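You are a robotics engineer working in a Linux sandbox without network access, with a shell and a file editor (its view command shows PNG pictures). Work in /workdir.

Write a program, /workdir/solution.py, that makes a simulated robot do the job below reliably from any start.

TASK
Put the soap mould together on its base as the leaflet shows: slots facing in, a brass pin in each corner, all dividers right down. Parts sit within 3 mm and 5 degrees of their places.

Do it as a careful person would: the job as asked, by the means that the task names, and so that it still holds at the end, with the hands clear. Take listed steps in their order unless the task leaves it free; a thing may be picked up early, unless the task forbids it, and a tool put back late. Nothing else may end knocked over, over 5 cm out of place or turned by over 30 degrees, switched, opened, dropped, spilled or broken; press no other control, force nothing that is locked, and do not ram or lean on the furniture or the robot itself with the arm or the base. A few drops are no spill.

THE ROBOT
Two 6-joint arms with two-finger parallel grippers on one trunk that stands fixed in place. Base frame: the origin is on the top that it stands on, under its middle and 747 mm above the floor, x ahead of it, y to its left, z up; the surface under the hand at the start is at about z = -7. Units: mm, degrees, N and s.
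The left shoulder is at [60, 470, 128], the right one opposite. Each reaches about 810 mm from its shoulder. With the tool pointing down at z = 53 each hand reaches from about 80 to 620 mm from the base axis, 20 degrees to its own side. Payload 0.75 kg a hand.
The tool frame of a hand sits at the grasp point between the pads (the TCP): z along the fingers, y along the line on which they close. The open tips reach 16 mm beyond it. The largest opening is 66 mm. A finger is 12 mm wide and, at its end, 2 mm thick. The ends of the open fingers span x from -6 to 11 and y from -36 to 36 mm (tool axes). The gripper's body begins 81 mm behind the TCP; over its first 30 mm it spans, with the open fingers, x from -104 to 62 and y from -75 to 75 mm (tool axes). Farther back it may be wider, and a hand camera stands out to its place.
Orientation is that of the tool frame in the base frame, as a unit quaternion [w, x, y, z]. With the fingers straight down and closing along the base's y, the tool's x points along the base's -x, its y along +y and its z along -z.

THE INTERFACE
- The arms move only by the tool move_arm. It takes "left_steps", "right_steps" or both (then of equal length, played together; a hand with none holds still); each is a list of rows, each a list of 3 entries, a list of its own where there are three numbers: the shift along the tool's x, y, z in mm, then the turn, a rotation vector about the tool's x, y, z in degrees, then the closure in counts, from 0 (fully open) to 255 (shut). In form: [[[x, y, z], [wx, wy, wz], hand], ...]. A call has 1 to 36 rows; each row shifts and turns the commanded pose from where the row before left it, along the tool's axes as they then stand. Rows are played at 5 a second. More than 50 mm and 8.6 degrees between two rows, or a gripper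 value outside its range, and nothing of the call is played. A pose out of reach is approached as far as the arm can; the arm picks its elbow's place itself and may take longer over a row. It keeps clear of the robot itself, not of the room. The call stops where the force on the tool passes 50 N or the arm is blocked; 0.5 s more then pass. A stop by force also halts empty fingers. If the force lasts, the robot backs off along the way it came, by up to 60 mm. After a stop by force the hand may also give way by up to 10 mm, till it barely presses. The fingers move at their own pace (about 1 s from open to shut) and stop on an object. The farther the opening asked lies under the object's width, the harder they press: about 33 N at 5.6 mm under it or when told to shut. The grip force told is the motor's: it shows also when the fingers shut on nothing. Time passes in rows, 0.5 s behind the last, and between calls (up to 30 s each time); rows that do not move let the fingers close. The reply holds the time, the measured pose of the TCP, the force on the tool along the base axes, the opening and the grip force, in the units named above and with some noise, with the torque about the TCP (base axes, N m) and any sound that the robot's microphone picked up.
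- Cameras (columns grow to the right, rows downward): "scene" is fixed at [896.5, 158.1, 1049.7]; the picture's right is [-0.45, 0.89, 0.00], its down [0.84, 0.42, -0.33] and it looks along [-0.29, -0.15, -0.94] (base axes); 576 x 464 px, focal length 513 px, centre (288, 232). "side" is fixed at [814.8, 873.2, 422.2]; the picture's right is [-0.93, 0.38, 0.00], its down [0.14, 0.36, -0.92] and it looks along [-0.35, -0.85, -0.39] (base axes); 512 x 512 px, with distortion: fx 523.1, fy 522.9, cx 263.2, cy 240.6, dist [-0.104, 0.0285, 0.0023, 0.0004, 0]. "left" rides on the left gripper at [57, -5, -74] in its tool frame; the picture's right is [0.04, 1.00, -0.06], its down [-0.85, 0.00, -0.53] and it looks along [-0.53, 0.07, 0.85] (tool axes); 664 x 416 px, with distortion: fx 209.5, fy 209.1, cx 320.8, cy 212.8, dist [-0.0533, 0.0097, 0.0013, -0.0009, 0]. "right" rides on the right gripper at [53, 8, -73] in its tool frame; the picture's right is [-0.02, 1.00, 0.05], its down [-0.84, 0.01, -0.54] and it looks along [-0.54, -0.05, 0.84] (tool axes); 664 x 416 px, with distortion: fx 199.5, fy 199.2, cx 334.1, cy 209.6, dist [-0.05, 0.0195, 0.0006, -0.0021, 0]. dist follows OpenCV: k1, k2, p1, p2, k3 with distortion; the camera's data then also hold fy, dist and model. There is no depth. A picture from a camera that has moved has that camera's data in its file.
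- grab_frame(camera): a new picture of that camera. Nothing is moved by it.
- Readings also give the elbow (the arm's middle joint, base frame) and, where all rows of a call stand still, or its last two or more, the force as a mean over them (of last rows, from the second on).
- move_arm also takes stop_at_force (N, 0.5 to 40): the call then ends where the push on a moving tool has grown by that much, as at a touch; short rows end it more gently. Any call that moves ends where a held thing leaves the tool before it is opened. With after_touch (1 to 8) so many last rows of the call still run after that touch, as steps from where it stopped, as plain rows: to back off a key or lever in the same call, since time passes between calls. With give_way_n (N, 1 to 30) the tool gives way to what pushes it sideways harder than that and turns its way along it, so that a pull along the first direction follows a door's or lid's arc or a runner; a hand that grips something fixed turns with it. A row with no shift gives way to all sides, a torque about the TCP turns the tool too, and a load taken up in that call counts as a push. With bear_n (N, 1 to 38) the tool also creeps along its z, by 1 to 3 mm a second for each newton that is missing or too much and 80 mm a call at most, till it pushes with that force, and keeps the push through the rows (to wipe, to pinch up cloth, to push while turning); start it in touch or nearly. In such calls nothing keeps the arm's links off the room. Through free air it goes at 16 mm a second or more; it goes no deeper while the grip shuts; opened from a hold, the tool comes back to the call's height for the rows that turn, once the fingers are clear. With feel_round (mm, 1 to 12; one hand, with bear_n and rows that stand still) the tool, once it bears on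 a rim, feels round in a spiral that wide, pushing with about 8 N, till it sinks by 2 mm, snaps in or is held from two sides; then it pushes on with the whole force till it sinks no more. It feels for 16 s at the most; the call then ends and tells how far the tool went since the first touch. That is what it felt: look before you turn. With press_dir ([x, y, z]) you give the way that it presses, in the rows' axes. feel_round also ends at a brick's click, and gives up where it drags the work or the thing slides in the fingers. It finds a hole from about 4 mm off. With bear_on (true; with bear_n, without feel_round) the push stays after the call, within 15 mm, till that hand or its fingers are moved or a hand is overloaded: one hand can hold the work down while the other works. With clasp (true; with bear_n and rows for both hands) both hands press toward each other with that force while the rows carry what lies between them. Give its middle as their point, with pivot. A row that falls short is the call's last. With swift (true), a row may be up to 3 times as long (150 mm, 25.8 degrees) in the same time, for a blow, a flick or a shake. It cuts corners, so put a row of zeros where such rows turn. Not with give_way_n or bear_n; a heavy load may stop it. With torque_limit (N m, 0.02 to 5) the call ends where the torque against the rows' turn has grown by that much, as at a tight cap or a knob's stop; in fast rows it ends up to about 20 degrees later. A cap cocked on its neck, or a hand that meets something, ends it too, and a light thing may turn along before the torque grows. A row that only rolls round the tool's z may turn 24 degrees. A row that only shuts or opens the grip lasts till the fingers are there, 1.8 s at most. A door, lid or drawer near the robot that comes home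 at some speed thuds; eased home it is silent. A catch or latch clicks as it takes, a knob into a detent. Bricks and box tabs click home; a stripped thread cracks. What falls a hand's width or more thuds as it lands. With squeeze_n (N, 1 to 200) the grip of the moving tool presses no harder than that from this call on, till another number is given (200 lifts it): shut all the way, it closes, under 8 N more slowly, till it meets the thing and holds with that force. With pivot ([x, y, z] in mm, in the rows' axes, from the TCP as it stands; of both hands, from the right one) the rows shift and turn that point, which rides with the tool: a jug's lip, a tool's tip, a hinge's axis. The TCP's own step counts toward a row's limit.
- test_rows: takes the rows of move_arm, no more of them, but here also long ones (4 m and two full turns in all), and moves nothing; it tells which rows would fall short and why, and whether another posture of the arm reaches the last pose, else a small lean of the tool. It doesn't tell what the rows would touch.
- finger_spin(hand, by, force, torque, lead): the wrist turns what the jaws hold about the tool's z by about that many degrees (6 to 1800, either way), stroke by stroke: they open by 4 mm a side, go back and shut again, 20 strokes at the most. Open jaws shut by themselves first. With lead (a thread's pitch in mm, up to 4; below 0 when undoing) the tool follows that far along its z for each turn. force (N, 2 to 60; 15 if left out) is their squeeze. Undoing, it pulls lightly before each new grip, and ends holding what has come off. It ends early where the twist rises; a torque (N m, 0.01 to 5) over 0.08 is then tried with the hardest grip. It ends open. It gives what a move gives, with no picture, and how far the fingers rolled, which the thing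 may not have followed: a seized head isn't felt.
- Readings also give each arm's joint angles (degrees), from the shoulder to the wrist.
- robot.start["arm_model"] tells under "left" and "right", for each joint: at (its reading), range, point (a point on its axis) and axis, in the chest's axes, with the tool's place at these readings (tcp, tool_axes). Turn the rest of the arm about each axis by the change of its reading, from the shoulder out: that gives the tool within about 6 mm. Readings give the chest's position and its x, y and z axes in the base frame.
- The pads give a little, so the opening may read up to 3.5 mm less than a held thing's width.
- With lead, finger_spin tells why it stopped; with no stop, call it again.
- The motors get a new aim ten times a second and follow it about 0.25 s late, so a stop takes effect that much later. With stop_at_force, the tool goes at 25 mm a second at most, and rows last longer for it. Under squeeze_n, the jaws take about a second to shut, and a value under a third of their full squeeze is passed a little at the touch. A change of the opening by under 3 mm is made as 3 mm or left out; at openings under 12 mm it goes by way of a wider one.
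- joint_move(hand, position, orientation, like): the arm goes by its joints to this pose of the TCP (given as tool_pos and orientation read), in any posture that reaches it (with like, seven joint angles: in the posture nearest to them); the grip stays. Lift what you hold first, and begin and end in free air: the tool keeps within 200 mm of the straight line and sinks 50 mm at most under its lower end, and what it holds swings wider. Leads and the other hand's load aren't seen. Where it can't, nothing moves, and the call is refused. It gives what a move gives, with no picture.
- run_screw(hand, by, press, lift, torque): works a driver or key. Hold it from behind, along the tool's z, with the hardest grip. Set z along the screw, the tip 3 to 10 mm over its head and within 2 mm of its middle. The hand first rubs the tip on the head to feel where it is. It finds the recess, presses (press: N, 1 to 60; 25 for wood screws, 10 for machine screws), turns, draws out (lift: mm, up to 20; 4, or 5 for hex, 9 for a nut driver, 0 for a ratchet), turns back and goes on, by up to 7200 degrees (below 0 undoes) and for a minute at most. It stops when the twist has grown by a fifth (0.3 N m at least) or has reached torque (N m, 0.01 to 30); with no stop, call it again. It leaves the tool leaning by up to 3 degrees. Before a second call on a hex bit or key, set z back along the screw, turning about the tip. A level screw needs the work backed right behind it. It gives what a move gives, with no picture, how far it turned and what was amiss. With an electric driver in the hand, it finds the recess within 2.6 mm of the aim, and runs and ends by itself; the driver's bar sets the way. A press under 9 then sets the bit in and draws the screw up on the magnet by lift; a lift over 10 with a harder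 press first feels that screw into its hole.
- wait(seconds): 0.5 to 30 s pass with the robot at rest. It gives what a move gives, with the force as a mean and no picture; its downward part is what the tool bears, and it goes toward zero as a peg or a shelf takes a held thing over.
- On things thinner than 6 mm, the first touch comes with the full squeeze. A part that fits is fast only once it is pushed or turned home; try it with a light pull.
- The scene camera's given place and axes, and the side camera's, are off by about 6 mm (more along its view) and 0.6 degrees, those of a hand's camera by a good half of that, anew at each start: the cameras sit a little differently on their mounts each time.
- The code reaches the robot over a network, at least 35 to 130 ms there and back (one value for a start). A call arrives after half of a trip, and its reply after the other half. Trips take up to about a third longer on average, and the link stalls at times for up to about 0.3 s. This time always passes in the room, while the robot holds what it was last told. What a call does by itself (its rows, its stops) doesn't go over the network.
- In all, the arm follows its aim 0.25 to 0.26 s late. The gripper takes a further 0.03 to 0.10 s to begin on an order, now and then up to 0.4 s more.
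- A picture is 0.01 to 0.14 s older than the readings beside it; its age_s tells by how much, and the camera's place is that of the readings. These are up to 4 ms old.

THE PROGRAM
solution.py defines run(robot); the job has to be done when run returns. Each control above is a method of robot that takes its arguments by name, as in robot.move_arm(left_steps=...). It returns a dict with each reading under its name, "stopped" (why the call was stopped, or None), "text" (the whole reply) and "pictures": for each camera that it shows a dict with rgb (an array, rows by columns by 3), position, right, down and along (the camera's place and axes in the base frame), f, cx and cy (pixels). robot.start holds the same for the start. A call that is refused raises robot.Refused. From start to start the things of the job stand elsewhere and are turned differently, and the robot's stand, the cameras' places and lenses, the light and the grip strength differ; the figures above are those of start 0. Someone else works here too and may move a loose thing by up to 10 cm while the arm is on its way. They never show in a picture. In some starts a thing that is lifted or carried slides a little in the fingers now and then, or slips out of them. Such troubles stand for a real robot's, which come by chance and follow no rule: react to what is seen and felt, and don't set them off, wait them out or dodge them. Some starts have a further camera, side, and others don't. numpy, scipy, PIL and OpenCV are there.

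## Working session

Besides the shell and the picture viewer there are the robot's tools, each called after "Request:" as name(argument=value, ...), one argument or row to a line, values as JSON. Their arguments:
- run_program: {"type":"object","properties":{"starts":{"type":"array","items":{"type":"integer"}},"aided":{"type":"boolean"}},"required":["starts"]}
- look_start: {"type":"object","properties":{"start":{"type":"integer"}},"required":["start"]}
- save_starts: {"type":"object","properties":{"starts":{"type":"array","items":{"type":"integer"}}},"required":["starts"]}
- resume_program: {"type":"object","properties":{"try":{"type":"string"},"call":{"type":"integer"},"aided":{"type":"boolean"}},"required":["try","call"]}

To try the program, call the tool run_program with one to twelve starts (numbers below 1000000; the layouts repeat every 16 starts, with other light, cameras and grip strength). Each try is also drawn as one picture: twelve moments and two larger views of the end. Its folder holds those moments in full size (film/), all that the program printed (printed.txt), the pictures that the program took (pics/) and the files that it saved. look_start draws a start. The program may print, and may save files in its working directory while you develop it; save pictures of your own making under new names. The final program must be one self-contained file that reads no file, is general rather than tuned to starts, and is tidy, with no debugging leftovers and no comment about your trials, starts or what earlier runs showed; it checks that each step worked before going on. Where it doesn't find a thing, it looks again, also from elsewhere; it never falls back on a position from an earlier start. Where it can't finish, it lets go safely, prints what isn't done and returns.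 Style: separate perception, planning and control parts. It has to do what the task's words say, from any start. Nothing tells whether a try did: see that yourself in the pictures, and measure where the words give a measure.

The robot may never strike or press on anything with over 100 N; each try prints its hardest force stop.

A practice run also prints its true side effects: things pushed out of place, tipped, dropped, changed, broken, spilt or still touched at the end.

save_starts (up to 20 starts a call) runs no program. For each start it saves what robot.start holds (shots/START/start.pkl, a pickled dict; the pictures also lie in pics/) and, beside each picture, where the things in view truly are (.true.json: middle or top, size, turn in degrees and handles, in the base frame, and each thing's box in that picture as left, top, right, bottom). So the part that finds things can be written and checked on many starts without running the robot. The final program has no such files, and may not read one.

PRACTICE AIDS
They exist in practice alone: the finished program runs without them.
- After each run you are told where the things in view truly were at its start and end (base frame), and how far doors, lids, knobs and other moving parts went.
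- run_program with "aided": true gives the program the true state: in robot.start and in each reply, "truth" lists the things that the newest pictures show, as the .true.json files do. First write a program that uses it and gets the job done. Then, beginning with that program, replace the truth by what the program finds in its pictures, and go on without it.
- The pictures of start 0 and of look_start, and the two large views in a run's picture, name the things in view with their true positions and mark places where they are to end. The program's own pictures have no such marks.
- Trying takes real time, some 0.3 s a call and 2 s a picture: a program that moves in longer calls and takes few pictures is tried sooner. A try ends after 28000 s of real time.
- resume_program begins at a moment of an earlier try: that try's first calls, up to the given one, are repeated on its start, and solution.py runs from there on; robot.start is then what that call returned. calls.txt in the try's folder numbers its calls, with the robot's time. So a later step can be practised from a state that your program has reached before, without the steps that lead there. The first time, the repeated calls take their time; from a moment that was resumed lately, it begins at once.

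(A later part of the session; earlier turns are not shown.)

```bash
cd /workdir; cat src/c_vision.py src/d_calibration.py
```

```text
# ======================================================================================================
# Perception: fitting the models' edges to pictures
# ======================================================================================================

# Typical colour of each material: on a face that looks up, and on a side.
PALETTE = np.array([[(226, 186, 135), (140, 105, 68)], [(238, 236, 236), (165, 162, 160)],
                    [(78, 104, 136), (44, 58, 76)], [(120, 72, 64), (70, 38, 32)],
                    [(215, 165, 68), (140, 105, 38)], [(42, 32, 26), (42, 32, 26)],
                    [(42, 40, 40), (42, 40, 40)], [(175, 165, 152), (165, 155, 142)],
                    [(185, 155, 110), (185, 155, 110)]], np.float32)


def tone(rgb):
    """Log brightness and two log colour ratios: steps in them do not depend on exposure or cast."""
    log = np.log(np.asarray(rgb, np.float32) + 14)
    return log @ np.array([[1 / 3, 1.8, 0], [1 / 3, -1.8, -1.5], [1 / 3, 0, 1.5]], np.float32)


def likeness(step, expected):
    """How well a tone step across an edge agrees with the expected one, from 0 to 1."""
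    size = np.sqrt((expected ** 2).sum(-1)) + 1e-3
    along = (step * expected).sum(-1) / size
    across = np.maximum((step ** 2).sum(-1) - along ** 2, 0)
    strength = np.clip(along / (0.08 + 0.5 * size), 0, 1)
    return strength ** 2 * np.exp(-across / (2 * (0.06 + 0.42 * np.abs(along)) ** 2))


def lookup(image, pixels):
    if not len(pixels):
        return np.zeros(pixels.shape[:-1] + image.shape[2:], image.dtype)
    flat = np.ascontiguousarray(pixels, np.float32).reshape(len(pixels), -1, 2)
    sample = partial(cv2.remap, image, map2=None, interpolation=cv2.INTER_LINEAR, borderMode=cv2.BORDER_REPLICATE)
    return in_batches(sample, flat, 30000).reshape(pixels.shape[:-1] + image.shape[2:])


class Node:
    """Something with a pose, which may ride on another node and may have a shape."""

    def __init__(self, kind, pose, shape=None, parent=None):
        self.kind, self.shape, self.parent = kind, shape, parent
        self.pose = pose

    @property
    def pose(self):
        return self.local if self.parent is None else self.parent.pose @ self.local

    @pose.setter
    def pose(self, pose):
        self.local = pose if self.parent is None else inverse(self.parent.pose) @ pose

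    @property
    def centre(self):
        return self.pose[:3, 3] if self.shape is None else apply(self.pose, self.shape.centre)

    def ride_on(self, parent):
        pose = self.pose
        self.parent = parent
        self.pose = pose

    def follows(self, other):
        return self is other or (self.parent is not None and self.parent.follows(other))


class Freedom:
    """How far a node may be from where it is believed to be: six spreads, in a frame of choice."""

    def __init__(self, node, spread, axes=None):
        self.node, self.spread = node, np.array(spread, float)
        axes = frame(node.pose[:3, :3], node.centre) if axes is None else axes
        self.offset = inverse(node.pose) @ axes
        self.restart(node.local)

    def restart(self, local):
        self.start = local
        self.set(np.zeros(6))

    def set(self, twist):
        self.twist = twist
        self.node.local = self.start @ self.offset @ from_twist(twist) @ inverse(self.offset)

    def motion(self, points):
        """How the points move with each of the six freedoms."""
        axes = self.node.pose @ self.offset
        directions = axes[:3, :3].T
        swing = np.cross(directions[None], (points - axes[:3, 3])[:, None]) * np.pi / 180
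        return np.concatenate([np.broadcast_to(directions, swing.shape), swing], 1)


def camera_pose(picture):
    axes = np.array([picture['right'], picture['down'], picture['along']], float).T
    return frame(Rotation.from_matrix(axes).as_matrix(), picture['position'])


class View:
    """A picture, its lens and the node of its camera."""

    def __init__(self, picture, camera):
        self.camera, self.arm = camera, None
        self.rgb = cv2.GaussianBlur(np.asarray(picture['rgb'], np.float32), (0, 0), 0.6)
        self.tone = tone(self.rgb)
        self.size = np.array(self.rgb.shape[1::-1])
        self.focal = np.array([picture['f'], picture.get('fy', picture['f'])])
        self.middle = np.array([picture['cx'], picture['cy']]) - 0.5
        self.lens = np.array(picture.get('dist', np.zeros(5)), float)
        self.blind = np.zeros(self.rgb.shape[:2], np.uint8)

    def distort(self, flat):
        k1, k2, p1, p2, k3 = self.lens
        x, y = flat[..., 0], flat[..., 1]
        r = np.minimum(x * x + y * y, 5.0)
        gain = 1 + r * (k1 + r * (k2 + r * k3))
        return np.stack([x * gain + 2 * p1 * x * y + p2 * (r + 2 * x * x),
                         y * gain + 2 * p2 * x * y + p1 * (r + 2 * y * y)], -1) * self.focal + self.middle

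    def project(self, points):
        local = apply(inverse(self.camera.pose), points)
        flat = np.clip(local[..., :2] / np.maximum(local[..., 2:], 1e-3), -5, 5)
        return self.distort(flat)

    def rays(self, pixels):
        flat = (pixels - self.middle) / self.focal
        for _ in range(8):
            flat = flat + (pixels - self.distort(flat)) / self.focal * 0.8
        return unit(np.c_[flat, np.ones(len(flat))] @ self.camera.pose[:3, :3].T)

    def on_level(self, pixels, height):
        rays = self.rays(np.asarray(pixels, float))
        return self.eye + rays * (height - self.eye[2]) / np.minimum(rays[:, 2:], -1e-3)

    def sees(self, pixels):
        inside = ((pixels > 3) & (pixels < self.size - 4)).all(-1)
        index = np.clip(pixels, 0, self.size - 1).astype(int)
        return inside & (self.blind[index[..., 1], index[..., 0]] == 0)

    @property
    def eye(self):
        return self.camera.pose[:3, 3]

    @cached_property
    def segments(self):
        """The ends of the straight edges in brightness and in blueness."""
        planes = self.rgb.mean(2), np.clip(150 + 90 * self.tone[..., 2], 0, 255)
        found = [cv2.createLineSegmentDetector().detect(plane.astype(np.uint8))[0] for plane in planes]
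        ends = np.vstack([np.zeros((0, 2, 2))] + [f.reshape(-1, 2, 2) for f in found if f is not None])
        return ends[self.sees(ends.mean(1)) & (length(ends[:, 1] - ends[:, 0]) > 12)].reshape(-1, 2)


class HandView(View):
    """A picture from a hand's camera, with the state of the arm that took it."""

    def __init__(self, picture, arm):
        super().__init__(picture, Node('camera', np.eye(4), parent=arm.root))
        self.arm, self.reading, self.width = arm, arm.reading, arm.width
        self.place()

    def place(self):
        """Puts the camera where the arm's calibration has it, and masks the fingers."""
        tool = self.arm.root.pose @ self.arm.linkage.tool(self.reading + self.arm.offsets)
        self.camera.pose = tool @ self.arm.mount
        self.blind[:] = 0
        for solid in whole_fingers(self.width):
            pixels = self.project(apply(tool, solid.corners))
            cv2.fillConvexPoly(self.blind, cv2.convexHull(pixels.round().astype(np.int32)), 1)
        self.blind = cv2.dilate(self.blind, np.ones((7, 7), np.uint8))


def cast(bodies, eye, rays):
    """Depth, body index, material and face normal of what each ray meets first."""
    depth, index = np.full(len(rays), np.inf), np.full(len(rays), -1)
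    material, normal = np.full(len(rays), TABLE), np.tile(UP, (len(rays), 1))
    for k, body in enumerate(bodies):
        pose = body.pose
        origin = apply(inverse(pose), eye)
        hit, t, stuff, face = body.shape.seen_from(origin).cast(origin, rays @ pose[:3, :3])
        nearer = t < depth[hit]
        hit = hit[nearer]
        depth[hit], index[hit], material[hit] = t[nearer], k, stuff[nearer]
        normal[hit] = face[nearer] @ pose[:3, :3].T
    return depth, index, material, normal


def palette_in(view, bodies):
    """The materials' tones at this picture's exposure, with the table's taken from the picture."""
    grid = np.mgrid[8:view.size[0]:16, 8:view.size[1]:16].reshape(2, -1).T.astype(float)
    grid = grid[view.sees(grid)]
    _, _, material, normal = cast(bodies, view.eye, view.rays(grid))
    seen = lookup(view.rgb, grid)
    known = np.isin(material, (BLUE, RED, WOOD)) & (normal[:, 2] > 0.6)
    gain = np.median(seen[known].sum(1) / PALETTE[material[known], 0].sum(1)) if known.sum() > 10 else 1.0
    colours = np.minimum(PALETTE * np.clip(gain, 0.6, 1.8), 255)
    stands = np.reshape([body.centre for body in bodies if body.kind in THICKNESS], (-1, 1, 3))
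    table = (material == TABLE) & (length(view.on_level(grid, 0) - stands) < 215).any(0)
    if table.sum() > 10:
        colours[TABLE] = 0.95 * np.median(seen[table], 0)
    return tone(colours)


class Outline:
    """Points on the bodies' visible edges in one view, with the tone step expected across each."""

    def __init__(self, view, bodies, wanted=None, spacing=4.0):
        self.view, self.bodies = view, bodies
        found = [self._sample(view, body, k, spacing) for k, body in enumerate(bodies)
                 if wanted is None or body in wanted]
        points, tangents, owner = (np.concatenate(a) for a in zip(*found))
        sight = points - view.eye
        distance = np.linalg.norm(sight, axis=1)
        side = unit(np.cross(sight, tangents)) * distance[:, None] / view.focal[0]
        rays = unit(np.concatenate([sight + k * side for k in (-1.2, 1.2, -0.1, 0.1)]))
        depth, index, material, normal = (a.reshape((4, len(points)) + a.shape[1:])
                                          for a in cast(bodies, view.eye, rays))
        tones = palette_in(view, bodies)
        lit = np.clip(normal[..., 2:], 0, 1)
        shade = tones[material, 0] * lit + tones[material, 1] * (1 - lit)
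        brass, level = material[:2] == BRASS, normal[:2, :, 2] > 0.8
        self.shiny = brass.any(0) & ~np.where(brass, ~level, level & np.isin(material[:2], (WOOD, HOLE))).all(0)
        step = (shade[1] - shade[0]) * self.channels
        size = np.linalg.norm(step, axis=1)
        keep = (depth[2:].min(0) > distance - 2.5) & (index[2:] == owner).any(0) & (size > 0.12)
        keep &= ((shade[3] - shade[2]) * step).sum(1) > 0.5 * size ** 2
        self.points, self.side, self.owner, self.step = points, side, owner, step.astype(np.float32)
        self.poses = [body.pose for body in bodies]
        self.restrict(keep)

    @staticmethod
    def _sample(view, body, index, spacing):
        pose = body.pose
        eye = apply(inverse(pose), view.eye)
        points, tangents, first, second = body.shape.seen_from(eye).edge_points
        sight = eye - points
        a, b = (sight * first).sum(1) > 0, (sight * second).sum(1) > 0
        shown = (a ^ b) | (a & ((first * second).sum(1) < 0.85))
        points, tangents = apply(pose, points[shown]), tangents[shown] @ pose[:3, :3].T
        pixels = view.project(points)
        run = length(view.project(points + tangents) - pixels) * view.sees(pixels)
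        chosen = np.diff(np.floor(np.cumsum(run) / spacing), prepend=0) > 0
        return points[chosen], tangents[chosen], np.full(chosen.sum(), index)

    def __len__(self):
        return len(self.points)

    @property
    def channels(self):
        """The tones that count at each point. Brass is yellow, but its brightness is known only over a wall's top."""
        return np.where(self.shiny[:, None], np.float32([0, 0, 1]), np.float32(1))

    def restrict(self, keep):
        self.points, self.side, self.owner, self.step, self.shiny = (
            a[keep] for a in (self.points, self.side, self.owner, self.step, self.shiny))

    def of(self, body):
        """Which of the points are on a body, or on something that rides on it."""
        return np.array([each.follows(body) for each in self.bodies])[self.owner]

    def update(self):
        """Follows the bodies' present poses; gives the points' pixels and the edges' normals there."""
        for k, body in enumerate(self.bodies):
            mine, pose = self.owner == k, body.pose
            self.points[mine] = apply(pose @ inverse(self.poses[k]), self.points[mine])
            self.poses[k] = pose
        pixels = self.view.project(self.points)
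        along = np.cross(self.side, unit(self.points - self.view.eye))
        tangent = unit(self.view.project(self.points + along) - pixels)
        return pixels, np.c_[-tangent[:, 1], tangent[:, 0]]

    def flow(self, freedom):
        """Pixels that each point moves for a unit of each of the six freedoms."""
        moved = self.of(freedom.node) - float(self.view.camera.follows(freedom.node))
        flow, mine = np.zeros((len(self), 6, 2)), moved != 0
        points = self.points[mine][:, None]
        nudged = points + 0.01 * freedom.motion(self.points[mine]) * moved[mine, None, None]
        flow[mine] = 100 * (self.view.project(nudged) - self.view.project(points))
        return flow

    def candidates(self, reach):
        """For each point, offsets along its normal where the picture has an edge, and their merit."""
        pixels, normals = self.update()
        offsets = np.arange(-reach - 2, reach + 2.1, 0.5)
        line = pixels[:, None] + offsets[:, None] * normals[:, None]
        tangent = (normals[:, ::-1] * [1, -1])[:, None]
        profile = sum(lookup(self.view.rgb, line + k * tangent) for k in (-1, 0, 1)) / 3
        tones = tone(profile) * self.channels[:, None]
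        profile[self.shiny] = 100 * tones[self.shiny]
        merit = likeness(tones[:, 7:-1] - tones[:, 1:-7], self.step[:, None])
        slope = np.linalg.norm(profile[:, 2:] - profile[:, :-2], axis=2)
        before, here, after = slope[:, 2:-4], slope[:, 3:-3], slope[:, 4:-2]
        peak = (here >= before) & (here > after) & (here > 3)
        fine = 0.25 * (before - after) / np.minimum(before - 2 * here + after, -1e-6)
        return offsets[4:-4] + np.where(peak, fine, 0), merit * peak, normals

    def support(self):
        """For each point, how well the picture shows an edge right there."""
        if not len(self):
            return np.zeros(0)
        offsets, merit, _ = self.candidates(2)
        return (np.minimum(merit * 2.5, 1) * np.exp(-(offsets / 1.5) ** 4)).max(1)


def search(outlines, freedom, reach=24, tries=1500):
    """Coarse search, within `reach` pixels, for the pose of one node that suits the pictures best."""
    rng = np.random.default_rng(0)
    cell, half = max(1.0, reach / 16), min(16, int(reach))
    size = 2 * half + 1
    grid = np.mgrid[-half:half + 1, -half:half + 1].reshape(2, -1).T[:, ::-1] * cell
    patches, flows = [], []
    for outline in outlines:
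        pixels, normals = outline.update()
        flow = outline.flow(freedom)
        mine = rng.permutation(np.flatnonzero(flow.any((1, 2))))[:360 // len(outlines)]
        if len(mine):
            spots, probe = pixels[mine, None] + grid, normals[mine, None] * (0.5 + cell * 0.7)
            step = lookup(outline.view.tone, spots + probe) - lookup(outline.view.tone, spots - probe)
            step *= outline.channels[mine, None]
            patches.append(likeness(step, outline.step[mine, None]).reshape(-1, size, size))
            flows.append(flow[mine] / cell)
    if not patches:
        return
    patches, flow = np.concatenate(patches), np.concatenate(flows).astype(np.float32)
    patches[:, [0, -1]] = patches[:, :, [0, -1]] = 0
    first = np.arange(len(flow)) * size * size
    trials = rng.normal(size=(tries, 6)) * freedom.spread
    for blur, shrink in ((2.5, 0.35), (1.6, 0.18), (1.0, 0.1), (0.6, 0.05), (0.5, 0.0)):
        trials[0] = freedom.twist
        smooth = cv2.GaussianBlur(patches.reshape(-1, size), (0, 0), blur).ravel() * (0.6 + blur * 0.7)
        moves = np.tensordot((trials - freedom.twist).astype(np.float32), flow, (1, 1))
        cells = np.clip(moves + half + 0.5, 0, size - 1).astype(np.int32)
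        score = smooth[first + cells[..., 1] * size + cells[..., 0]].mean(1)
        score -= 0.003 * ((trials / freedom.spread) ** 2).sum(1)
        best = trials[np.argsort(-score)[:20]]
        jitter = rng.normal(size=(400, 6)) * np.where(rng.random((400, 6)) < 0.1, 1.0, shrink)
        trials = np.vstack([best[:1], best, np.repeat(best, 20, 0) + jitter * freedom.spread])
    freedom.set(best[0])


def refine(outlines, freedoms, widths=(2.5, 1.8, 1.2, 0.9, 0.7)):
    """Robust least squares on the edges; gives the covariance that remains."""
    spread = np.concatenate([f.spread for f in freedoms])
    information = np.diag(spread ** -2)
    for width in widths:
        twist = np.concatenate([f.twist for f in freedoms])
        rows = []
        for outline in filter(len, outlines):
            offsets, merit, normals = outline.candidates(np.ceil(2.5 * width))
            slopes = np.hstack([np.einsum('nkc,nc->nk', outline.flow(f), normals) for f in freedoms])
            contrast = np.clip(np.linalg.norm(outline.step, axis=1) / 0.8, 0.2, 1)
            rows.append((offsets, merit, slopes, contrast))
        if not rows:
            break
        offsets, merit, slopes, contrast = (np.concatenate(a) for a in zip(*rows))
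        change = np.zeros(len(spread))
        for _ in range(4):
            vote = merit * np.exp(-0.5 * ((offsets - (slopes @ change)[:, None]) / width) ** 2)
            pick = np.arange(len(vote)), vote.argmax(1)
            weight = contrast * vote[pick] / (vote[pick] + 0.15) / (1 + width ** 2)
            information = (slopes.T * weight) @ slopes + np.diag(spread ** -2)
            change = np.linalg.solve(information, slopes.T @ (weight * offsets[pick]) - twist / spread ** 2)
        for freedom, value in zip(freedoms, (twist + change).reshape(-1, 6)):
            freedom.set(value)
    return np.linalg.inv(information)


# ======================================================================================================
# Perception: calibrating the arms and the cameras on the things themselves
# ======================================================================================================

JOINT_SPREAD = np.array([1.2, 1.2, 1.2, 2.5, 1.5, 2.5])
MOUNT_SPREAD = np.array([2.5, 2.5, 3.5, 0.25, 0.25, 0.25])
FIXED_CAMERA_SPREAD = np.array([5.0, 5.0, 9.0, 0.5, 0.5, 0.5])


def whitening(covariance, floor):
    return np.linalg.cholesky(np.linalg.inv(covariance + np.diag(np.repeat(floor, 3) ** 2))).T


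def mount_from_fingers(arm, views):
    """Where the hand's camera sits, going by the fingertips in its pictures, and how sure that is."""
    camera = Node('camera', arm.given_mount)
    freedom = Freedom(camera, MOUNT_SPREAD)
    bare = [copy.copy(view) for view in views]
    for view in bare:
        view.camera, view.blind = camera, np.zeros_like(view.blind)
    hands = [Node('fingers', np.eye(4), fingertip_shape(view.width)) for view in bare]
    for widths in ((8, 6, 4), (3, 2, 1.5, 1)):
        outlines = [Outline(view, [hand], spacing=3) for view, hand in zip(bare, hands)]
        for outline in outlines:
            outline.restrict(outline.points[:, 2] > -25)
        covariance = refine(outlines, [freedom], widths)
    return freedom.twist, whitening(covariance, (0.4, 0.1))


def sightings(view, world, doubt):
    """The poses of the base and the boards as one camera sees them, each with its weight."""
    bodies = world.bodies
    camera = Freedom(view.camera, np.repeat(doubt, 3))
    search([Outline(view, bodies)], camera, reach=min(36, 10 + 10 * doubt[1]))
    refine([Outline(view, bodies)], [camera], (3, 2, 1.5))
    outline = Outline(view, bodies, spacing=3)
    shown = [body for body in world.stands if outline.of(body).sum() > 50]
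    freedoms = [Freedom(body, np.repeat((8, 3), 3), body.pose) for body in shown]
    found = []
    if shown:
        covariance = refine([outline], freedoms)
        support = outline.support()
        for k, (body, freedom) in enumerate(zip(shown, freedoms)):
            if support[outline.of(body)].mean() > 0.4:
                block = covariance[6 * k:6 * k + 6, 6 * k:6 * k + 6]
                found.append((view, body, inverse(view.camera.pose) @ body.pose, whitening(4 * block, (0.4, 0.1))))
            freedom.set(np.zeros(6))
    return found


class Calibration:
    """The joints' offsets, the cameras' true places, the table's height and the size of the parts."""

    def __init__(self, world, arms, fixed_views, hand_views):
        self.world, self.arms, self.fixed_views, self.hand_views = world, arms, fixed_views, hand_views
        self.given = np.array([arm.given_mount for arm in arms] + [view.camera.pose for view in fixed_views])
        priors = [mount_from_fingers(arm, [view for view in hand_views if view.arm is arm]) for arm in arms]
        priors += [(np.zeros(6), np.diag(1 / FIXED_CAMERA_SPREAD))] * len(fixed_views)
        self.expected, self.trust = (np.array(a) for a in zip(*priors))
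        places = [(*body.pose[:2, 3], heading(body.pose)) for body in world.stands]
        self.values = np.r_[np.zeros(12), self.expected.ravel(), np.ravel(places), world.table, 100 * world.scale]

    def unpack(self, values):
        offsets, cameras, places, (table, percent) = np.split(values, [12, 12 + self.expected.size, -2])
        x, y, yaw = places.reshape(-1, 3).T
        tops = table + np.array([THICKNESS[body.kind] for body in self.world.stands]) * percent / 100
        return offsets.reshape(2, 6), cameras.reshape(-1, 6), shift(x, y, tops) @ turn('z', yaw), table, percent / 100

    def adopt(self):
        offsets, twists, poses, self.world.table, scale = self.unpack(self.values)
        cameras = self.given @ from_twist(twists)
        self.world.resize(scale)
        for body, pose in zip(self.world.stands, poses):
            body.pose = pose
        for arm, offset, mount in zip(self.arms, offsets, cameras):
            arm.calibrate(offset, mount)
        for view, pose in zip(self.fixed_views, cameras[2:]):
            view.camera.pose = pose
        for view in self.hand_views:
            view.place()

    def solve(self, found):
        """Fits all values to the sightings; gives each sighting's misfit."""
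        views, bodies, seen, weights = zip(*found)
        seen, weights = np.array(seen), np.array(weights)
        body_of = [self.world.stands.index(body) for body in bodies]
        camera_of = np.array([(self.arms + self.fixed_views).index(view.arm or view) for view in views])
        readings = np.array([getattr(view, 'reading', np.zeros(6)) for view in views])

        def residuals(values):
            offsets, twists, poses, _, scale = self.unpack(values)
            cameras = (self.given @ from_twist(twists))[camera_of]
            for k, arm in enumerate(self.arms):
                mine = camera_of == k
                cameras[mine] = arm.linkage.tool(readings[mine] + offsets[k]) @ cameras[mine]
            measured = cameras @ frame(seen[:, :3, :3], seen[:, :3, 3] * scale / self.world.scale)
            misfit = np.einsum('nij,nj->ni', weights, to_twist(inverse(measured) @ poses[body_of]))
            size = (misfit ** 2).sum(1, keepdims=True) / 16 + 1e-9
            return np.vstack([misfit * np.sqrt(np.log1p(size) / size), offsets / JOINT_SPREAD,
                              np.einsum('nij,nj->ni', self.trust, twists - self.expected)]).ravel()

        result = least_squares(residuals, self.values, x_scale='jac', ftol=1e-4, max_nfev=40)
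        self.values = result.x
        return length(result.fun.reshape(-1, 6)[:len(found)])

    def turn_board(self):
        """Turns the pin board round if the hands' pictures show its block at the other end."""
        board, stands = self.world.pin_board, self.world.stands
        ways = [Node(PIN_BOARD, pose, board.shape) for pose in board.pose @ turn('z', [0, 180])]
        kept, turned = (examine(self.hand_views, [body for body in stands if body is not board], way) for way in ways)
        if turned > kept:
            self.values[12 + self.expected.size + 3 * stands.index(board) + 2] += 180
            self.adopt()

    def run(self):
        """Calibrates; tells whether enough pictures of each hand agree with the outcome."""
        self.adopt()
        for doubt in ((10, 3), (4, 1), (1.5, 0.4)):
            found = [s for view in self.fixed_views for s in sightings(view, self.world, (2, 0.2))]
            found += [s for view in self.hand_views for s in sightings(view, self.world, doubt)]
            if not found:
                return False
            misfit = self.solve(found)
            self.adopt()
            self.turn_board()
        agreeing = {sighting[0] for sighting, size in zip(found, misfit) if size < 5}
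        return all(sum(view.arm is arm and view in agreeing for view in self.hand_views) >= 5 for arm in self.arms)
```

```bash
cd /workdir; cat src/e_finding.py
```

```text
# ======================================================================================================
# Perception: finding things of unknown place
# ======================================================================================================

WORKSPACE = np.array([(60.0, -760.0), (860.0, 760.0)])
TONE_SPREAD = {WOOD: (0.35, 0.25, 0.35), WHITE: (0.35, 0.22, 0.22), BLUE: (0.55, 0.35, 0.3)}


@dataclass
class Posture:
    """How a kind of thing may rest: its poses over a level spot, and the plain face that then shows."""

    kind: str
    poses: np.ndarray
    face: np.ndarray
    material: int

    def probes(self):
        """Points just inside the face's edges, points just outside, and the edge that each is on."""
        inside, outside = [], []
        for a, b, c in zip(self.face, np.roll(self.face, -1, 0), np.roll(self.face, -2, 0)):
            count = int(np.clip(length(b - a) / 14, 2, 12))
            points = a + np.outer(np.arange(count) + 0.5, b - a) / count
            points = points[np.abs(points[:, 0]) > (26 if self.kind == CROSS_DIVIDER else -1)]
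            inside.append(points + unit(c - b) * min(4, length(c - b) / 2))
            outside.append(points - unit(c - b) * 4)
        return np.vstack(inside + outside), np.repeat(np.arange(4), [len(points) for points in inside])


def postures(kind, scale):
    """The usual posture of a kind first, then the one it falls into."""
    def rectangle(x, y, z):
        return np.array([(-x, -y, z), (x, -y, z), (x, y, z), (-x, y, z)]) * scale

    both_ways = turn('z', [0, 180])
    if kind in THICKNESS:
        x, y, z, material = {BASE: (112.5, 65.5, LINER_TOP, WHITE), WALL_BOARD: (135, 115, 0, BLUE),
                             PIN_BOARD: (125, 95, 0, BLUE)}[kind]
        poses = shift(z=THICKNESS[kind] * scale) @ both_ways[:1 + (kind == PIN_BOARD)]
        return [Posture(kind, poses, rectangle(x, y, z + THICKNESS[kind]), material)]
    x, y, z = SLABS[kind]
    material = WOOD if kind in WALLS else WHITE
    flat = shift(z=y * scale) @ both_ways @ turn('x', 90) @ shift(z=-z / 2 * scale)
    return [Posture(kind, both_ways[:1], rectangle(x, y, z), material),
            Posture(kind, flat, rectangle(x, z / 2, 2 * y), material)]


class Scan:
    """A picture together with what the known bodies hide and explain in it."""

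    def __init__(self, view, bodies):
        self.view = view
        grid = np.mgrid[1:view.size[1]:3, 1:view.size[0]:3][::-1].transpose(1, 2, 0)
        depth, _, material, _ = cast(bodies, view.eye, view.rays(grid.reshape(-1, 2)))
        self.depth, material = (cv2.resize(np.float32(a).reshape(grid.shape[:2]), view.size.tolist(),
                                           interpolation=cv2.INTER_NEAREST) for a in (depth.clip(0, 9e3), material))
        table, wood, pin = (cv2.dilate(np.uint8(material == m), np.ones((7, 7))) > 0 for m in (TABLE, WOOD, BRASS))
        table_tone = palette_in(view, bodies)[TABLE, 0, 2]
        background = np.select([wood, table], [table_tone - 0.25, table_tone], max(table_tone, -0.25))
        self.yellow = np.float32((background - view.tone[..., 2]) * ~pin)

    def at(self, image, points):
        """An image's values at these points, and what this picture's word counts for there."""
        pixels, distance = self.view.project(points), length(points - self.view.eye)
        shown = self.view.sees(pixels) & (lookup(self.depth, pixels) > distance - 6)
        return lookup(image, pixels), shown * np.minimum(1, 1.3 * self.view.focal[0] / distance) ** 2


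def looks_like(tones, material):
    return np.exp(-((((tones - tone(PALETTE[material, 0])) / TONE_SPREAD[material]) ** 2).sum(-1) / 4) ** 2)


def face_merit(scans, posture, spots):
    """For each spot, how much the pictures look like the face's colour within an edge all round."""
    probes, edge = posture.probes()
    points = apply(spots, probes)
    total, seen = np.zeros((2, len(spots), len(edge)))
    for scan in scans:
        (inside, outside), (weight, _) = (np.split(a, 2, 1) for a in scan.at(scan.view.tone, points))
        step = length(inside - outside) if posture.material != WHITE else (inside - outside)[..., 0]
        total += weight * looks_like(inside, posture.material) * np.clip(step / 0.25, 0, 1) ** 2
        seen += weight
    merit = total / np.maximum(seen, 0.15)
    weakest = np.minimum(merit[:, edge == 0].mean(1), merit[:, edge == 2].mean(1))
    overall = total.sum(1) / np.maximum(seen, 0.15).sum(1)
    return (overall + weakest) / 2 if posture.kind in SLABS else overall


def face_edges(scan, posture, level):
    """The straight edges, laid on a level, that have the face's colour on their left."""
    ends = scan.view.on_level(scan.view.segments, level).reshape(-1, 2, 3)
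    ends = ends[((ends[..., :2] > WORKSPACE[0]) & (ends[..., :2] < WORKSPACE[1])).all((1, 2))]
    ends = np.vstack([ends, ends[:, ::-1]])
    tones, weight = scan.at(scan.view.tone, ends.mean(1) + 2.5 * np.cross(UP, unit(ends[:, 1] - ends[:, 0])))
    worth = looks_like(tones, posture.material) * np.sqrt(weight) * np.minimum(length(ends[:, 1] - ends[:, 0]), 50)
    return ends[np.argsort(-worth)[:min(100, np.sum(worth > 8))]]


def face_spots(scans, posture, level, count):
    """The likeliest spots for a face, grown from the straight edges in the pictures."""
    rng = np.random.default_rng(0)
    ends = np.vstack([face_edges(scan, posture, level + posture.face[0, 2]) for scan in scans])
    x, y, _ = (ends[:, 1] - ends[:, 0]).T
    spots = []
    for k in range(1 if posture.kind in SLABS else 2):
        for share in (0, 0.5, 1):
            anchor = posture.face[k] + share * (posture.face[k + 1] - posture.face[k])
            spots.append(move(ends[:, 0] + share * (ends[:, 1] - ends[:, 0]))
                         @ turn('z', np.degrees(np.arctan2(y, x)) - 90 * k) @ move(-anchor))
    spots = np.concatenate(spots)
    if not len(spots):
        return []
    spots = spots[distinct(spots, face_merit(scans, posture, spots), 5 * count + 10, 8)]
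    for spread in ((30, 2, 1.5), (12, 3, 1.5), (5, 1.2, 0.8), (2, 0.6, 0.4)):
        x, y, yaw = (rng.normal(size=(50, 3)) * spread * (rng.random((50, 3)) < 0.6) * (np.arange(50) > 0)[:, None]).T
        trials = spots[:, None] @ shift(x, y) @ turn('z', yaw)
        merit = face_merit(scans, posture, trials.reshape(-1, 4, 4)).reshape(len(spots), -1)
        spots = trials[np.arange(len(spots)), merit.argmax(1)]
    return [(merit[k].max(), spots[k]) for k in distinct(spots, merit.max(1), count, 12)]


def distinct(spots, merit, count, gap):
    """The indices of the best spots that do not lie on one another."""
    merit, chosen = merit.copy(), []
    while len(chosen) < count and merit.max() >= 0:
        chosen.append(merit.argmax())
        relative = inverse(spots[chosen[-1]]) @ spots
        near = (np.abs(relative[:, :2, 3]) < (4 * gap, gap)).all(1)
        merit[near & (np.abs(wrap(heading(relative), 180)) < gap)] = -1
    return chosen


def rough_scale(views, table):
    """The size of the parts, going by the base's white liner."""
    scales, scans = np.arange(0.9, 1.11, 0.025), [Scan(view, []) for view in views]
    merits = [sum(merit for merit, _ in face_spots(scans, postures(BASE, k)[0], table, 1)) for k in scales]
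    return scales[np.argmax(merits)]


def leaflet_pose(scan, table):
    """The likeliest pose for the leaflet and its merit, going by the two rows of four drawings on it."""
    rng = np.random.default_rng(0)
    x, y = combinations(np.arange(4) * 100 - 157, (65, 198))
    inked, blank = [(-25, 0), (25, 0), (0, -16), (0, 14)], [(-28, -44), (0, -50), (28, -50), (-22, 50)]
    probes = np.c_[x, y][:, None] + (inked + blank)
    probes = apply(turn('x', LEAFLET_SLOPE), np.c_[probes.reshape(-1, 2), np.zeros(64)])
    ink = cv2.blur(cv2.morphologyEx(scan.view.tone[..., 0], cv2.MORPH_OPEN, np.ones((5, 5))), (5, 5))

    def drawn(poses):
        light, weight = (a.reshape(-1, 8, 2, 4) for a in scan.at(ink, apply(poses, probes)))
        darker = np.median(light[:, :, 1], (1, 2))[:, None, None, None] - light
        likely = np.stack([np.clip(darker[:, :, 0] / 0.25, 0, 1), np.exp(-(darker[:, :, 1] / 0.15) ** 2)], 2)
        return np.where(weight > 0, likely, 0.55).mean(3).prod(2).mean(1)

    x, y, yaw = combinations(np.arange(100, 500, 10), np.arange(-550, 550, 16), np.arange(30, 150, 6))
    trials = shift(x, y, table) @ turn('z', yaw)
    for spread in (8, 4, 2, 0):
        merit = in_batches(drawn, trials, 2000)
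        best = trials[np.argsort(-merit)[:40]]
        x, y, yaw = rng.normal(size=(3, 2000)) * spread
        trials = np.repeat(best, 50, 0) @ shift(x, y) @ turn('z', yaw / 3)
    return merit.max(), best[0]


def pin_poses(scans, world, count):
    """The likeliest poses for pins: a yellow blob in all pictures, with a yellow streak from it."""
    grid = np.stack(np.meshgrid(*(np.arange(a, b, 4.0) for a, b in WORKSPACE.T), [0.0], indexing='ij'), -1)[:, :, 0]
    levels = world.table + world.scale * np.array([9, 21, 33, 45, 57, 69, 78, 87])
    total, seen = np.zeros((2, len(levels)) + grid.shape[:2], np.float32)
    for scan, (k, level) in itertools.product(scans, enumerate(levels)):
        yellow, weight = scan.at(scan.yellow, grid + level * UP)
        core = cv2.morphologyEx(yellow.clip(0), cv2.MORPH_OPEN, np.ones((3, 3)))
        blob = cv2.blur(cv2.morphologyEx(core, cv2.MORPH_TOPHAT, np.ones((9, 9))), (3, 3))
        total[k] += weight * np.tanh(blob / 0.35) ** 2
        seen[k] += weight
    merit, poses = total / (seen + 0.4), []
    for _ in range(count):
        k, i, j = np.unravel_index(merit.argmax(), merit.shape)
        merit[max(k - 2, 0):k + 3, max(i - 4, 0):i + 5, max(j - 4, 0):j + 5] = 0
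        poses.append(pin_near(scans, world, grid[i, j] + levels[k] * UP))
    return poses


def pin_near(scans, world, head):
    """The merit and the pose of the likeliest pin with its head near a point."""
    rng = np.random.default_rng(0)
    heads, axes = np.tile(head, (600, 1)), unit(rng.normal(size=(600, 3)))
    behind = np.array([-4, 0, 4, 14, 22, 30, 38, 46, 56]) * world.scale
    across = np.where(behind < 5, [[-14], [-5], [5], [14]], [[-7], [-0.5], [0.5], [7]]) * world.scale
    for spread in (4.0, 3.0, 3.0, 2.0, 1.0, 0.5):
        line = heads[:, None] - behind[:, None] * axes[:, None]
        total, seen = np.zeros((2,) + line.shape[:2])
        for scan in scans:
            side = unit(np.cross(axes, heads - scan.view.eye))
            yellow, weight = scan.at(scan.yellow, line[:, None] + across[..., None] * side[:, None, None])
            ridge = yellow[:, 1:3].min(1) - np.maximum(yellow[:, ::3].max(1), -0.4 * (behind > 5))
            total += weight[:, 1:3].min(1) * np.tanh(np.maximum(ridge, 0) / 0.3) ** 2
            seen += weight[:, 1:3].min(1)
        merit = ((total + 0.08) / (seen + 0.3)).mean(1) * (line[:, -1, 2] > world.table - 2)
        best = np.repeat(np.argsort(-merit * (heads[:, 2] > world.table + 5))[:15], 20)
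        jitter = rng.normal(size=(2, 300, 3)) * spread * (np.arange(300) > 0)[:, None]
        heads, axes = heads[best] + jitter[0], unit(axes[best] + jitter[1] / 35)
    return merit.max(), move(heads[0]) @ align(UP, axes[0]) @ shift(z=-HEAD_MIDDLE * world.scale)


def exposure(view, points, bodies):
    """The share of these points that a camera has in free sight."""
    depth = cast(bodies, view.eye, unit(points - view.eye))[0]
    return np.mean(view.sees(view.project(points)) & (depth > length(points - view.eye) - 4))


def best_views(views, bodies, body, count):
    """The views that show most of a body."""
    points = apply(body.pose, body.shape.edge_points[0][::12])
    sizes = [exposure(view, points, bodies) * view.focal[0] / length(body.centre - view.eye) for view in views]
    return [views[k] for k in np.argsort(sizes)[::-1][:count] if sizes[k] > 0.05]


def edge_support(outlines, body):
    """A body's edge points in its own frame, and how well the pictures show each."""
    points = np.vstack([o.points[o.of(body)] for o in outlines] + [np.zeros((0, 3))])
    return apply(inverse(body.pose), points), np.concatenate([o.support()[o.of(body)] for o in outlines] + [[]])


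def evidence(outlines, body):
    """How well the pictures bear out a body's edges, from 0 to 1; its weakest stretch counts extra."""
    points, support = edge_support(outlines, body)
    if len(support) < 8:
        return 0.0
    stretches = np.array_split(support[np.argsort(points[:, 2 if body.kind == PIN else 0])], 5)
    return 0.6 * support.mean() + 0.4 * min(stretch.mean() for stretch in stretches)


def standing(outlines, wall):
    """The evidence that a wall's top is still there, which is full where little of it is in sight."""
    points, support = edge_support(outlines, wall)
    return np.r_[support[points[:, 2] > 35], np.ones(15)].mean()


def relocate(draw, freedom, jumps, needed=0.0):
    """Fits a body anew from each of several starts, and leaves it where the evidence is clearly best."""
    body = freedom.node
    home = best = body.local
    most = max(evidence(draw(), body) + 0.1, needed)
    for jump in jumps:
        freedom.restart(home @ freedom.offset @ from_twist(jump) @ inverse(freedom.offset))
        search(draw(), freedom)
        outlines = draw()
        refine(outlines, [freedom])
        merit = evidence(outlines, body) * min(1, sum(map(len, outlines)) / 40)
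        if merit > most:
            best, most = body.local, merit
    freedom.restart(best)


def leaning(body, spread):
    """The freedom of an upright pin, which stands in a hole and can only lean; None for anything else."""
    if body.kind == PIN and angle_between(body.pose[:3, 2], UP) < 10:
        return Freedom(body, (0.5, 0.5, 0.4, spread, spread, 0.01), body.pose)
    return None


def fallen(body):
    return body.kind in SLABS and body.pose[2, 2] < 0.9


def examine(views, bodies, body, freedom=None, doubt=0):
    """Fits a body to the pictures and gives the evidence for it, as if `doubt` more edge points spoke against it."""
    views, bodies = best_views(views, bodies, body, 5), bodies + [body]
    tilt = 0.1 if body.kind in THICKNESS else 5
    spread = (5, 5, 5, 14, 4, 4) if fallen(body) else (4, 4, 1.5, tilt, tilt if body.kind == PIN else tilt / 5, 2)
    freedom = freedom or leaning(body, 2.5) or Freedom(body, spread)
    for widths in ((5, 4), (3, 2), (1.5, 1.0, 0.8))[not fallen(body):]:
        outlines = [Outline(view, bodies, [body], spacing=2.5) for view in views]
        refine(outlines, [freedom], widths)
    return evidence(outlines, body) / (1 + doubt / max(sum(map(len, outlines)), 1))


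def slot_side(views, bodies, wall):
    """How much more the wall's +y side shows dark slots than its other side does."""
    scale = wall.shape.high[2] / WALL_TOP
    x, k = combinations(SLOTS if wall.kind == LONG_WALL else [0], range(5))
    spots = np.c_[x, np.array([(8.3, 16), (8.3, 24), (8.3, 32), (8.3, 38), (6.2, 46.3)])[k]] * scale
    total, seen = np.zeros((2, 2))
    for view, (side, sign) in itertools.product(views, enumerate((1, -1))):
        points = apply(wall.pose, spots * (1, sign, 1) + np.outer((-9, 9, -1.5, 0, 1.5), (1, 0, 0))[:, None])
        pixels, sight = view.project(points), (points - view.eye).reshape(-1, 3)
        free = (cast(bodies, view.eye, unit(sight))[0] > length(sight) - 0.3).reshape(5, -1)
        weight = (free & view.sees(pixels)).all(0) * np.minimum(length(pixels[1] - pixels[0]) / 18, 1) ** 2
        light = lookup(view.tone, pixels)[..., 0]
        total[side] += weight @ np.tanh((light[:2].min(0) - light[2:].min(0)) / 0.25).clip(0)
        seen[side] += weight.sum()
    return -np.diff((total + 0.3) / (seen + 1))[0]


def plausible(body, world):
    """Whether a body rests on something, and not where another one or the table is known to be."""
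    edges = body.shape.edge_points[0][::5]
    points = apply(body.pose, np.vstack([edges * (1, 1, k) for k in (1, 0.8, 0.6, 0.4, 0.2)[:1 + 4 * fallen(body)]]))
    lowest = points[:, 2].min() - world.table
    below = points[(points[:, 2] < points[:, 2].min() + 5) | (body.kind == PIN or fallen(body))] - 7 * UP
    rests = lowest < 9
    points[:, 2] = np.maximum(points[:, 2], world.table + 6.5)
    for other in world.bodies:
        gaps, drops, core = (other.shape.distance(apply(inverse(other.pose), p))
                             for p in (points, below, [body.centre]))
        same_sort = (other.kind in THICKNESS) == (body.kind in THICKNESS)
        sunk = np.mean(gaps < -4) > (0.5 if body.kind == PIN else 0.1) or (fallen(body) and core[0] < -0.8)
        if sunk or (same_sort and np.mean(gaps < 2.5) > 0.3):
            return False
        rests |= drops.min() < 2.5
    return rests and lowest > -7 and (body.kind in THICKNESS or world.outside(body.centre) < 130)


def find_stand(kind, view, world):
    """Adds the base or a board to the world, where a picture shows its plain face best."""
    posture = postures(kind, world.scale)[0]
    for merit, spot in face_spots([Scan(view, world.bodies)], posture, world.table, 12):
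        rivals = [Node(kind, pose, world.shapes[kind]) for pose in spot @ posture.poses if merit > 0.12]
        scores = {body: examine([view], world.bodies, body) for body in rivals if plausible(body, world)}
        if scores and max(scores.values()) > 0.25:
            world.add(kind, max(scores, key=scores.get).pose)
            return


def guesses(kind, scans, world, thorough):
    """Poses in which the pictures seem to show a part of a kind, each with its merit."""
    if kind == PIN:
        holes = [*world.pin_holes] + [seat.pose for seat in world.free_seats(PIN) if seat.tries]
        return [(1, pose) for pose in holes] + pin_poses(scans, world, 14)
    upright, flat = postures(kind, world.scale)
    floors, tops = (0, THICKNESS[PIN_BOARD], THICKNESS[BASE] + LINER_TOP), (25, THICKNESS[BASE] + WALL_TOP)
    rests = [(upright, level) for level in floors] + [(flat, level) for level in floors + tops if thorough]
    return [(merit, spot @ pose) for posture, level in rests
            for merit, spot in face_spots(scans, posture, world.table + level * world.scale, 12)
            for pose in posture.poses]


def find(kinds, views, world, thorough=True):
    """Adds the missing parts of these kinds to the world, the most evident first.

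    Only a thorough search takes in parts that have fallen over or are poorly seen.
    """
    def assess(body):
        score = examine(views, world.bodies, body, doubt=6 if body.kind == PIN else 45)
        if fallen(body):
            flat = postures(body.kind, world.scale)[1]
            spots = body.pose @ inverse(flat.poses[:1] @ turn('z', [0, 180]))
            score *= min(1, 0.6 + 0.8 * face_merit(scans, flat, spots)[spots[:, 2, 2].argmax()])
        return score

    if not any(map(world.missing, kinds)):
        return
    scans = [Scan(view, world.bodies) for view in views]
    rivals = [Node(kind, pose, world.shapes[kind]) for kind in filter(world.missing, kinds)
              for merit, pose in guesses(kind, scans, world, thorough) if merit > 0.12]
    scores = {body: assess(body) for body in rivals if plausible(body, world)}
    for body in sorted(scores, key=scores.get, reverse=True):
        needed = ((0.33 if body.kind in WALLS else 0.42) if thorough else 0.55) + world.mistrust(body)
        if world.missing(body.kind) and scores[body] > needed - 0.1 and plausible(body, world):
            x, flip = combinations((0, -12, 12, -24, 24)[:5 if body.kind in SLABS else 1],
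                                   (0, 180)[:2 if body.kind in WALLS else 1])
            nearby = [Node(body.kind, pose, body.shape) for pose in body.pose @ shift(x) @ turn('z', flip)]
            scores |= {each: assess(each) * plausible(each, world) for each in nearby}
            body = max(nearby, key=scores.get)
            if scores[body] > needed:
                backward = body.kind in WALLS and slot_side(views, world.bodies + [body], body) < 0
                world.add(body.kind, body.pose @ turn('z', 180 * backward))
```

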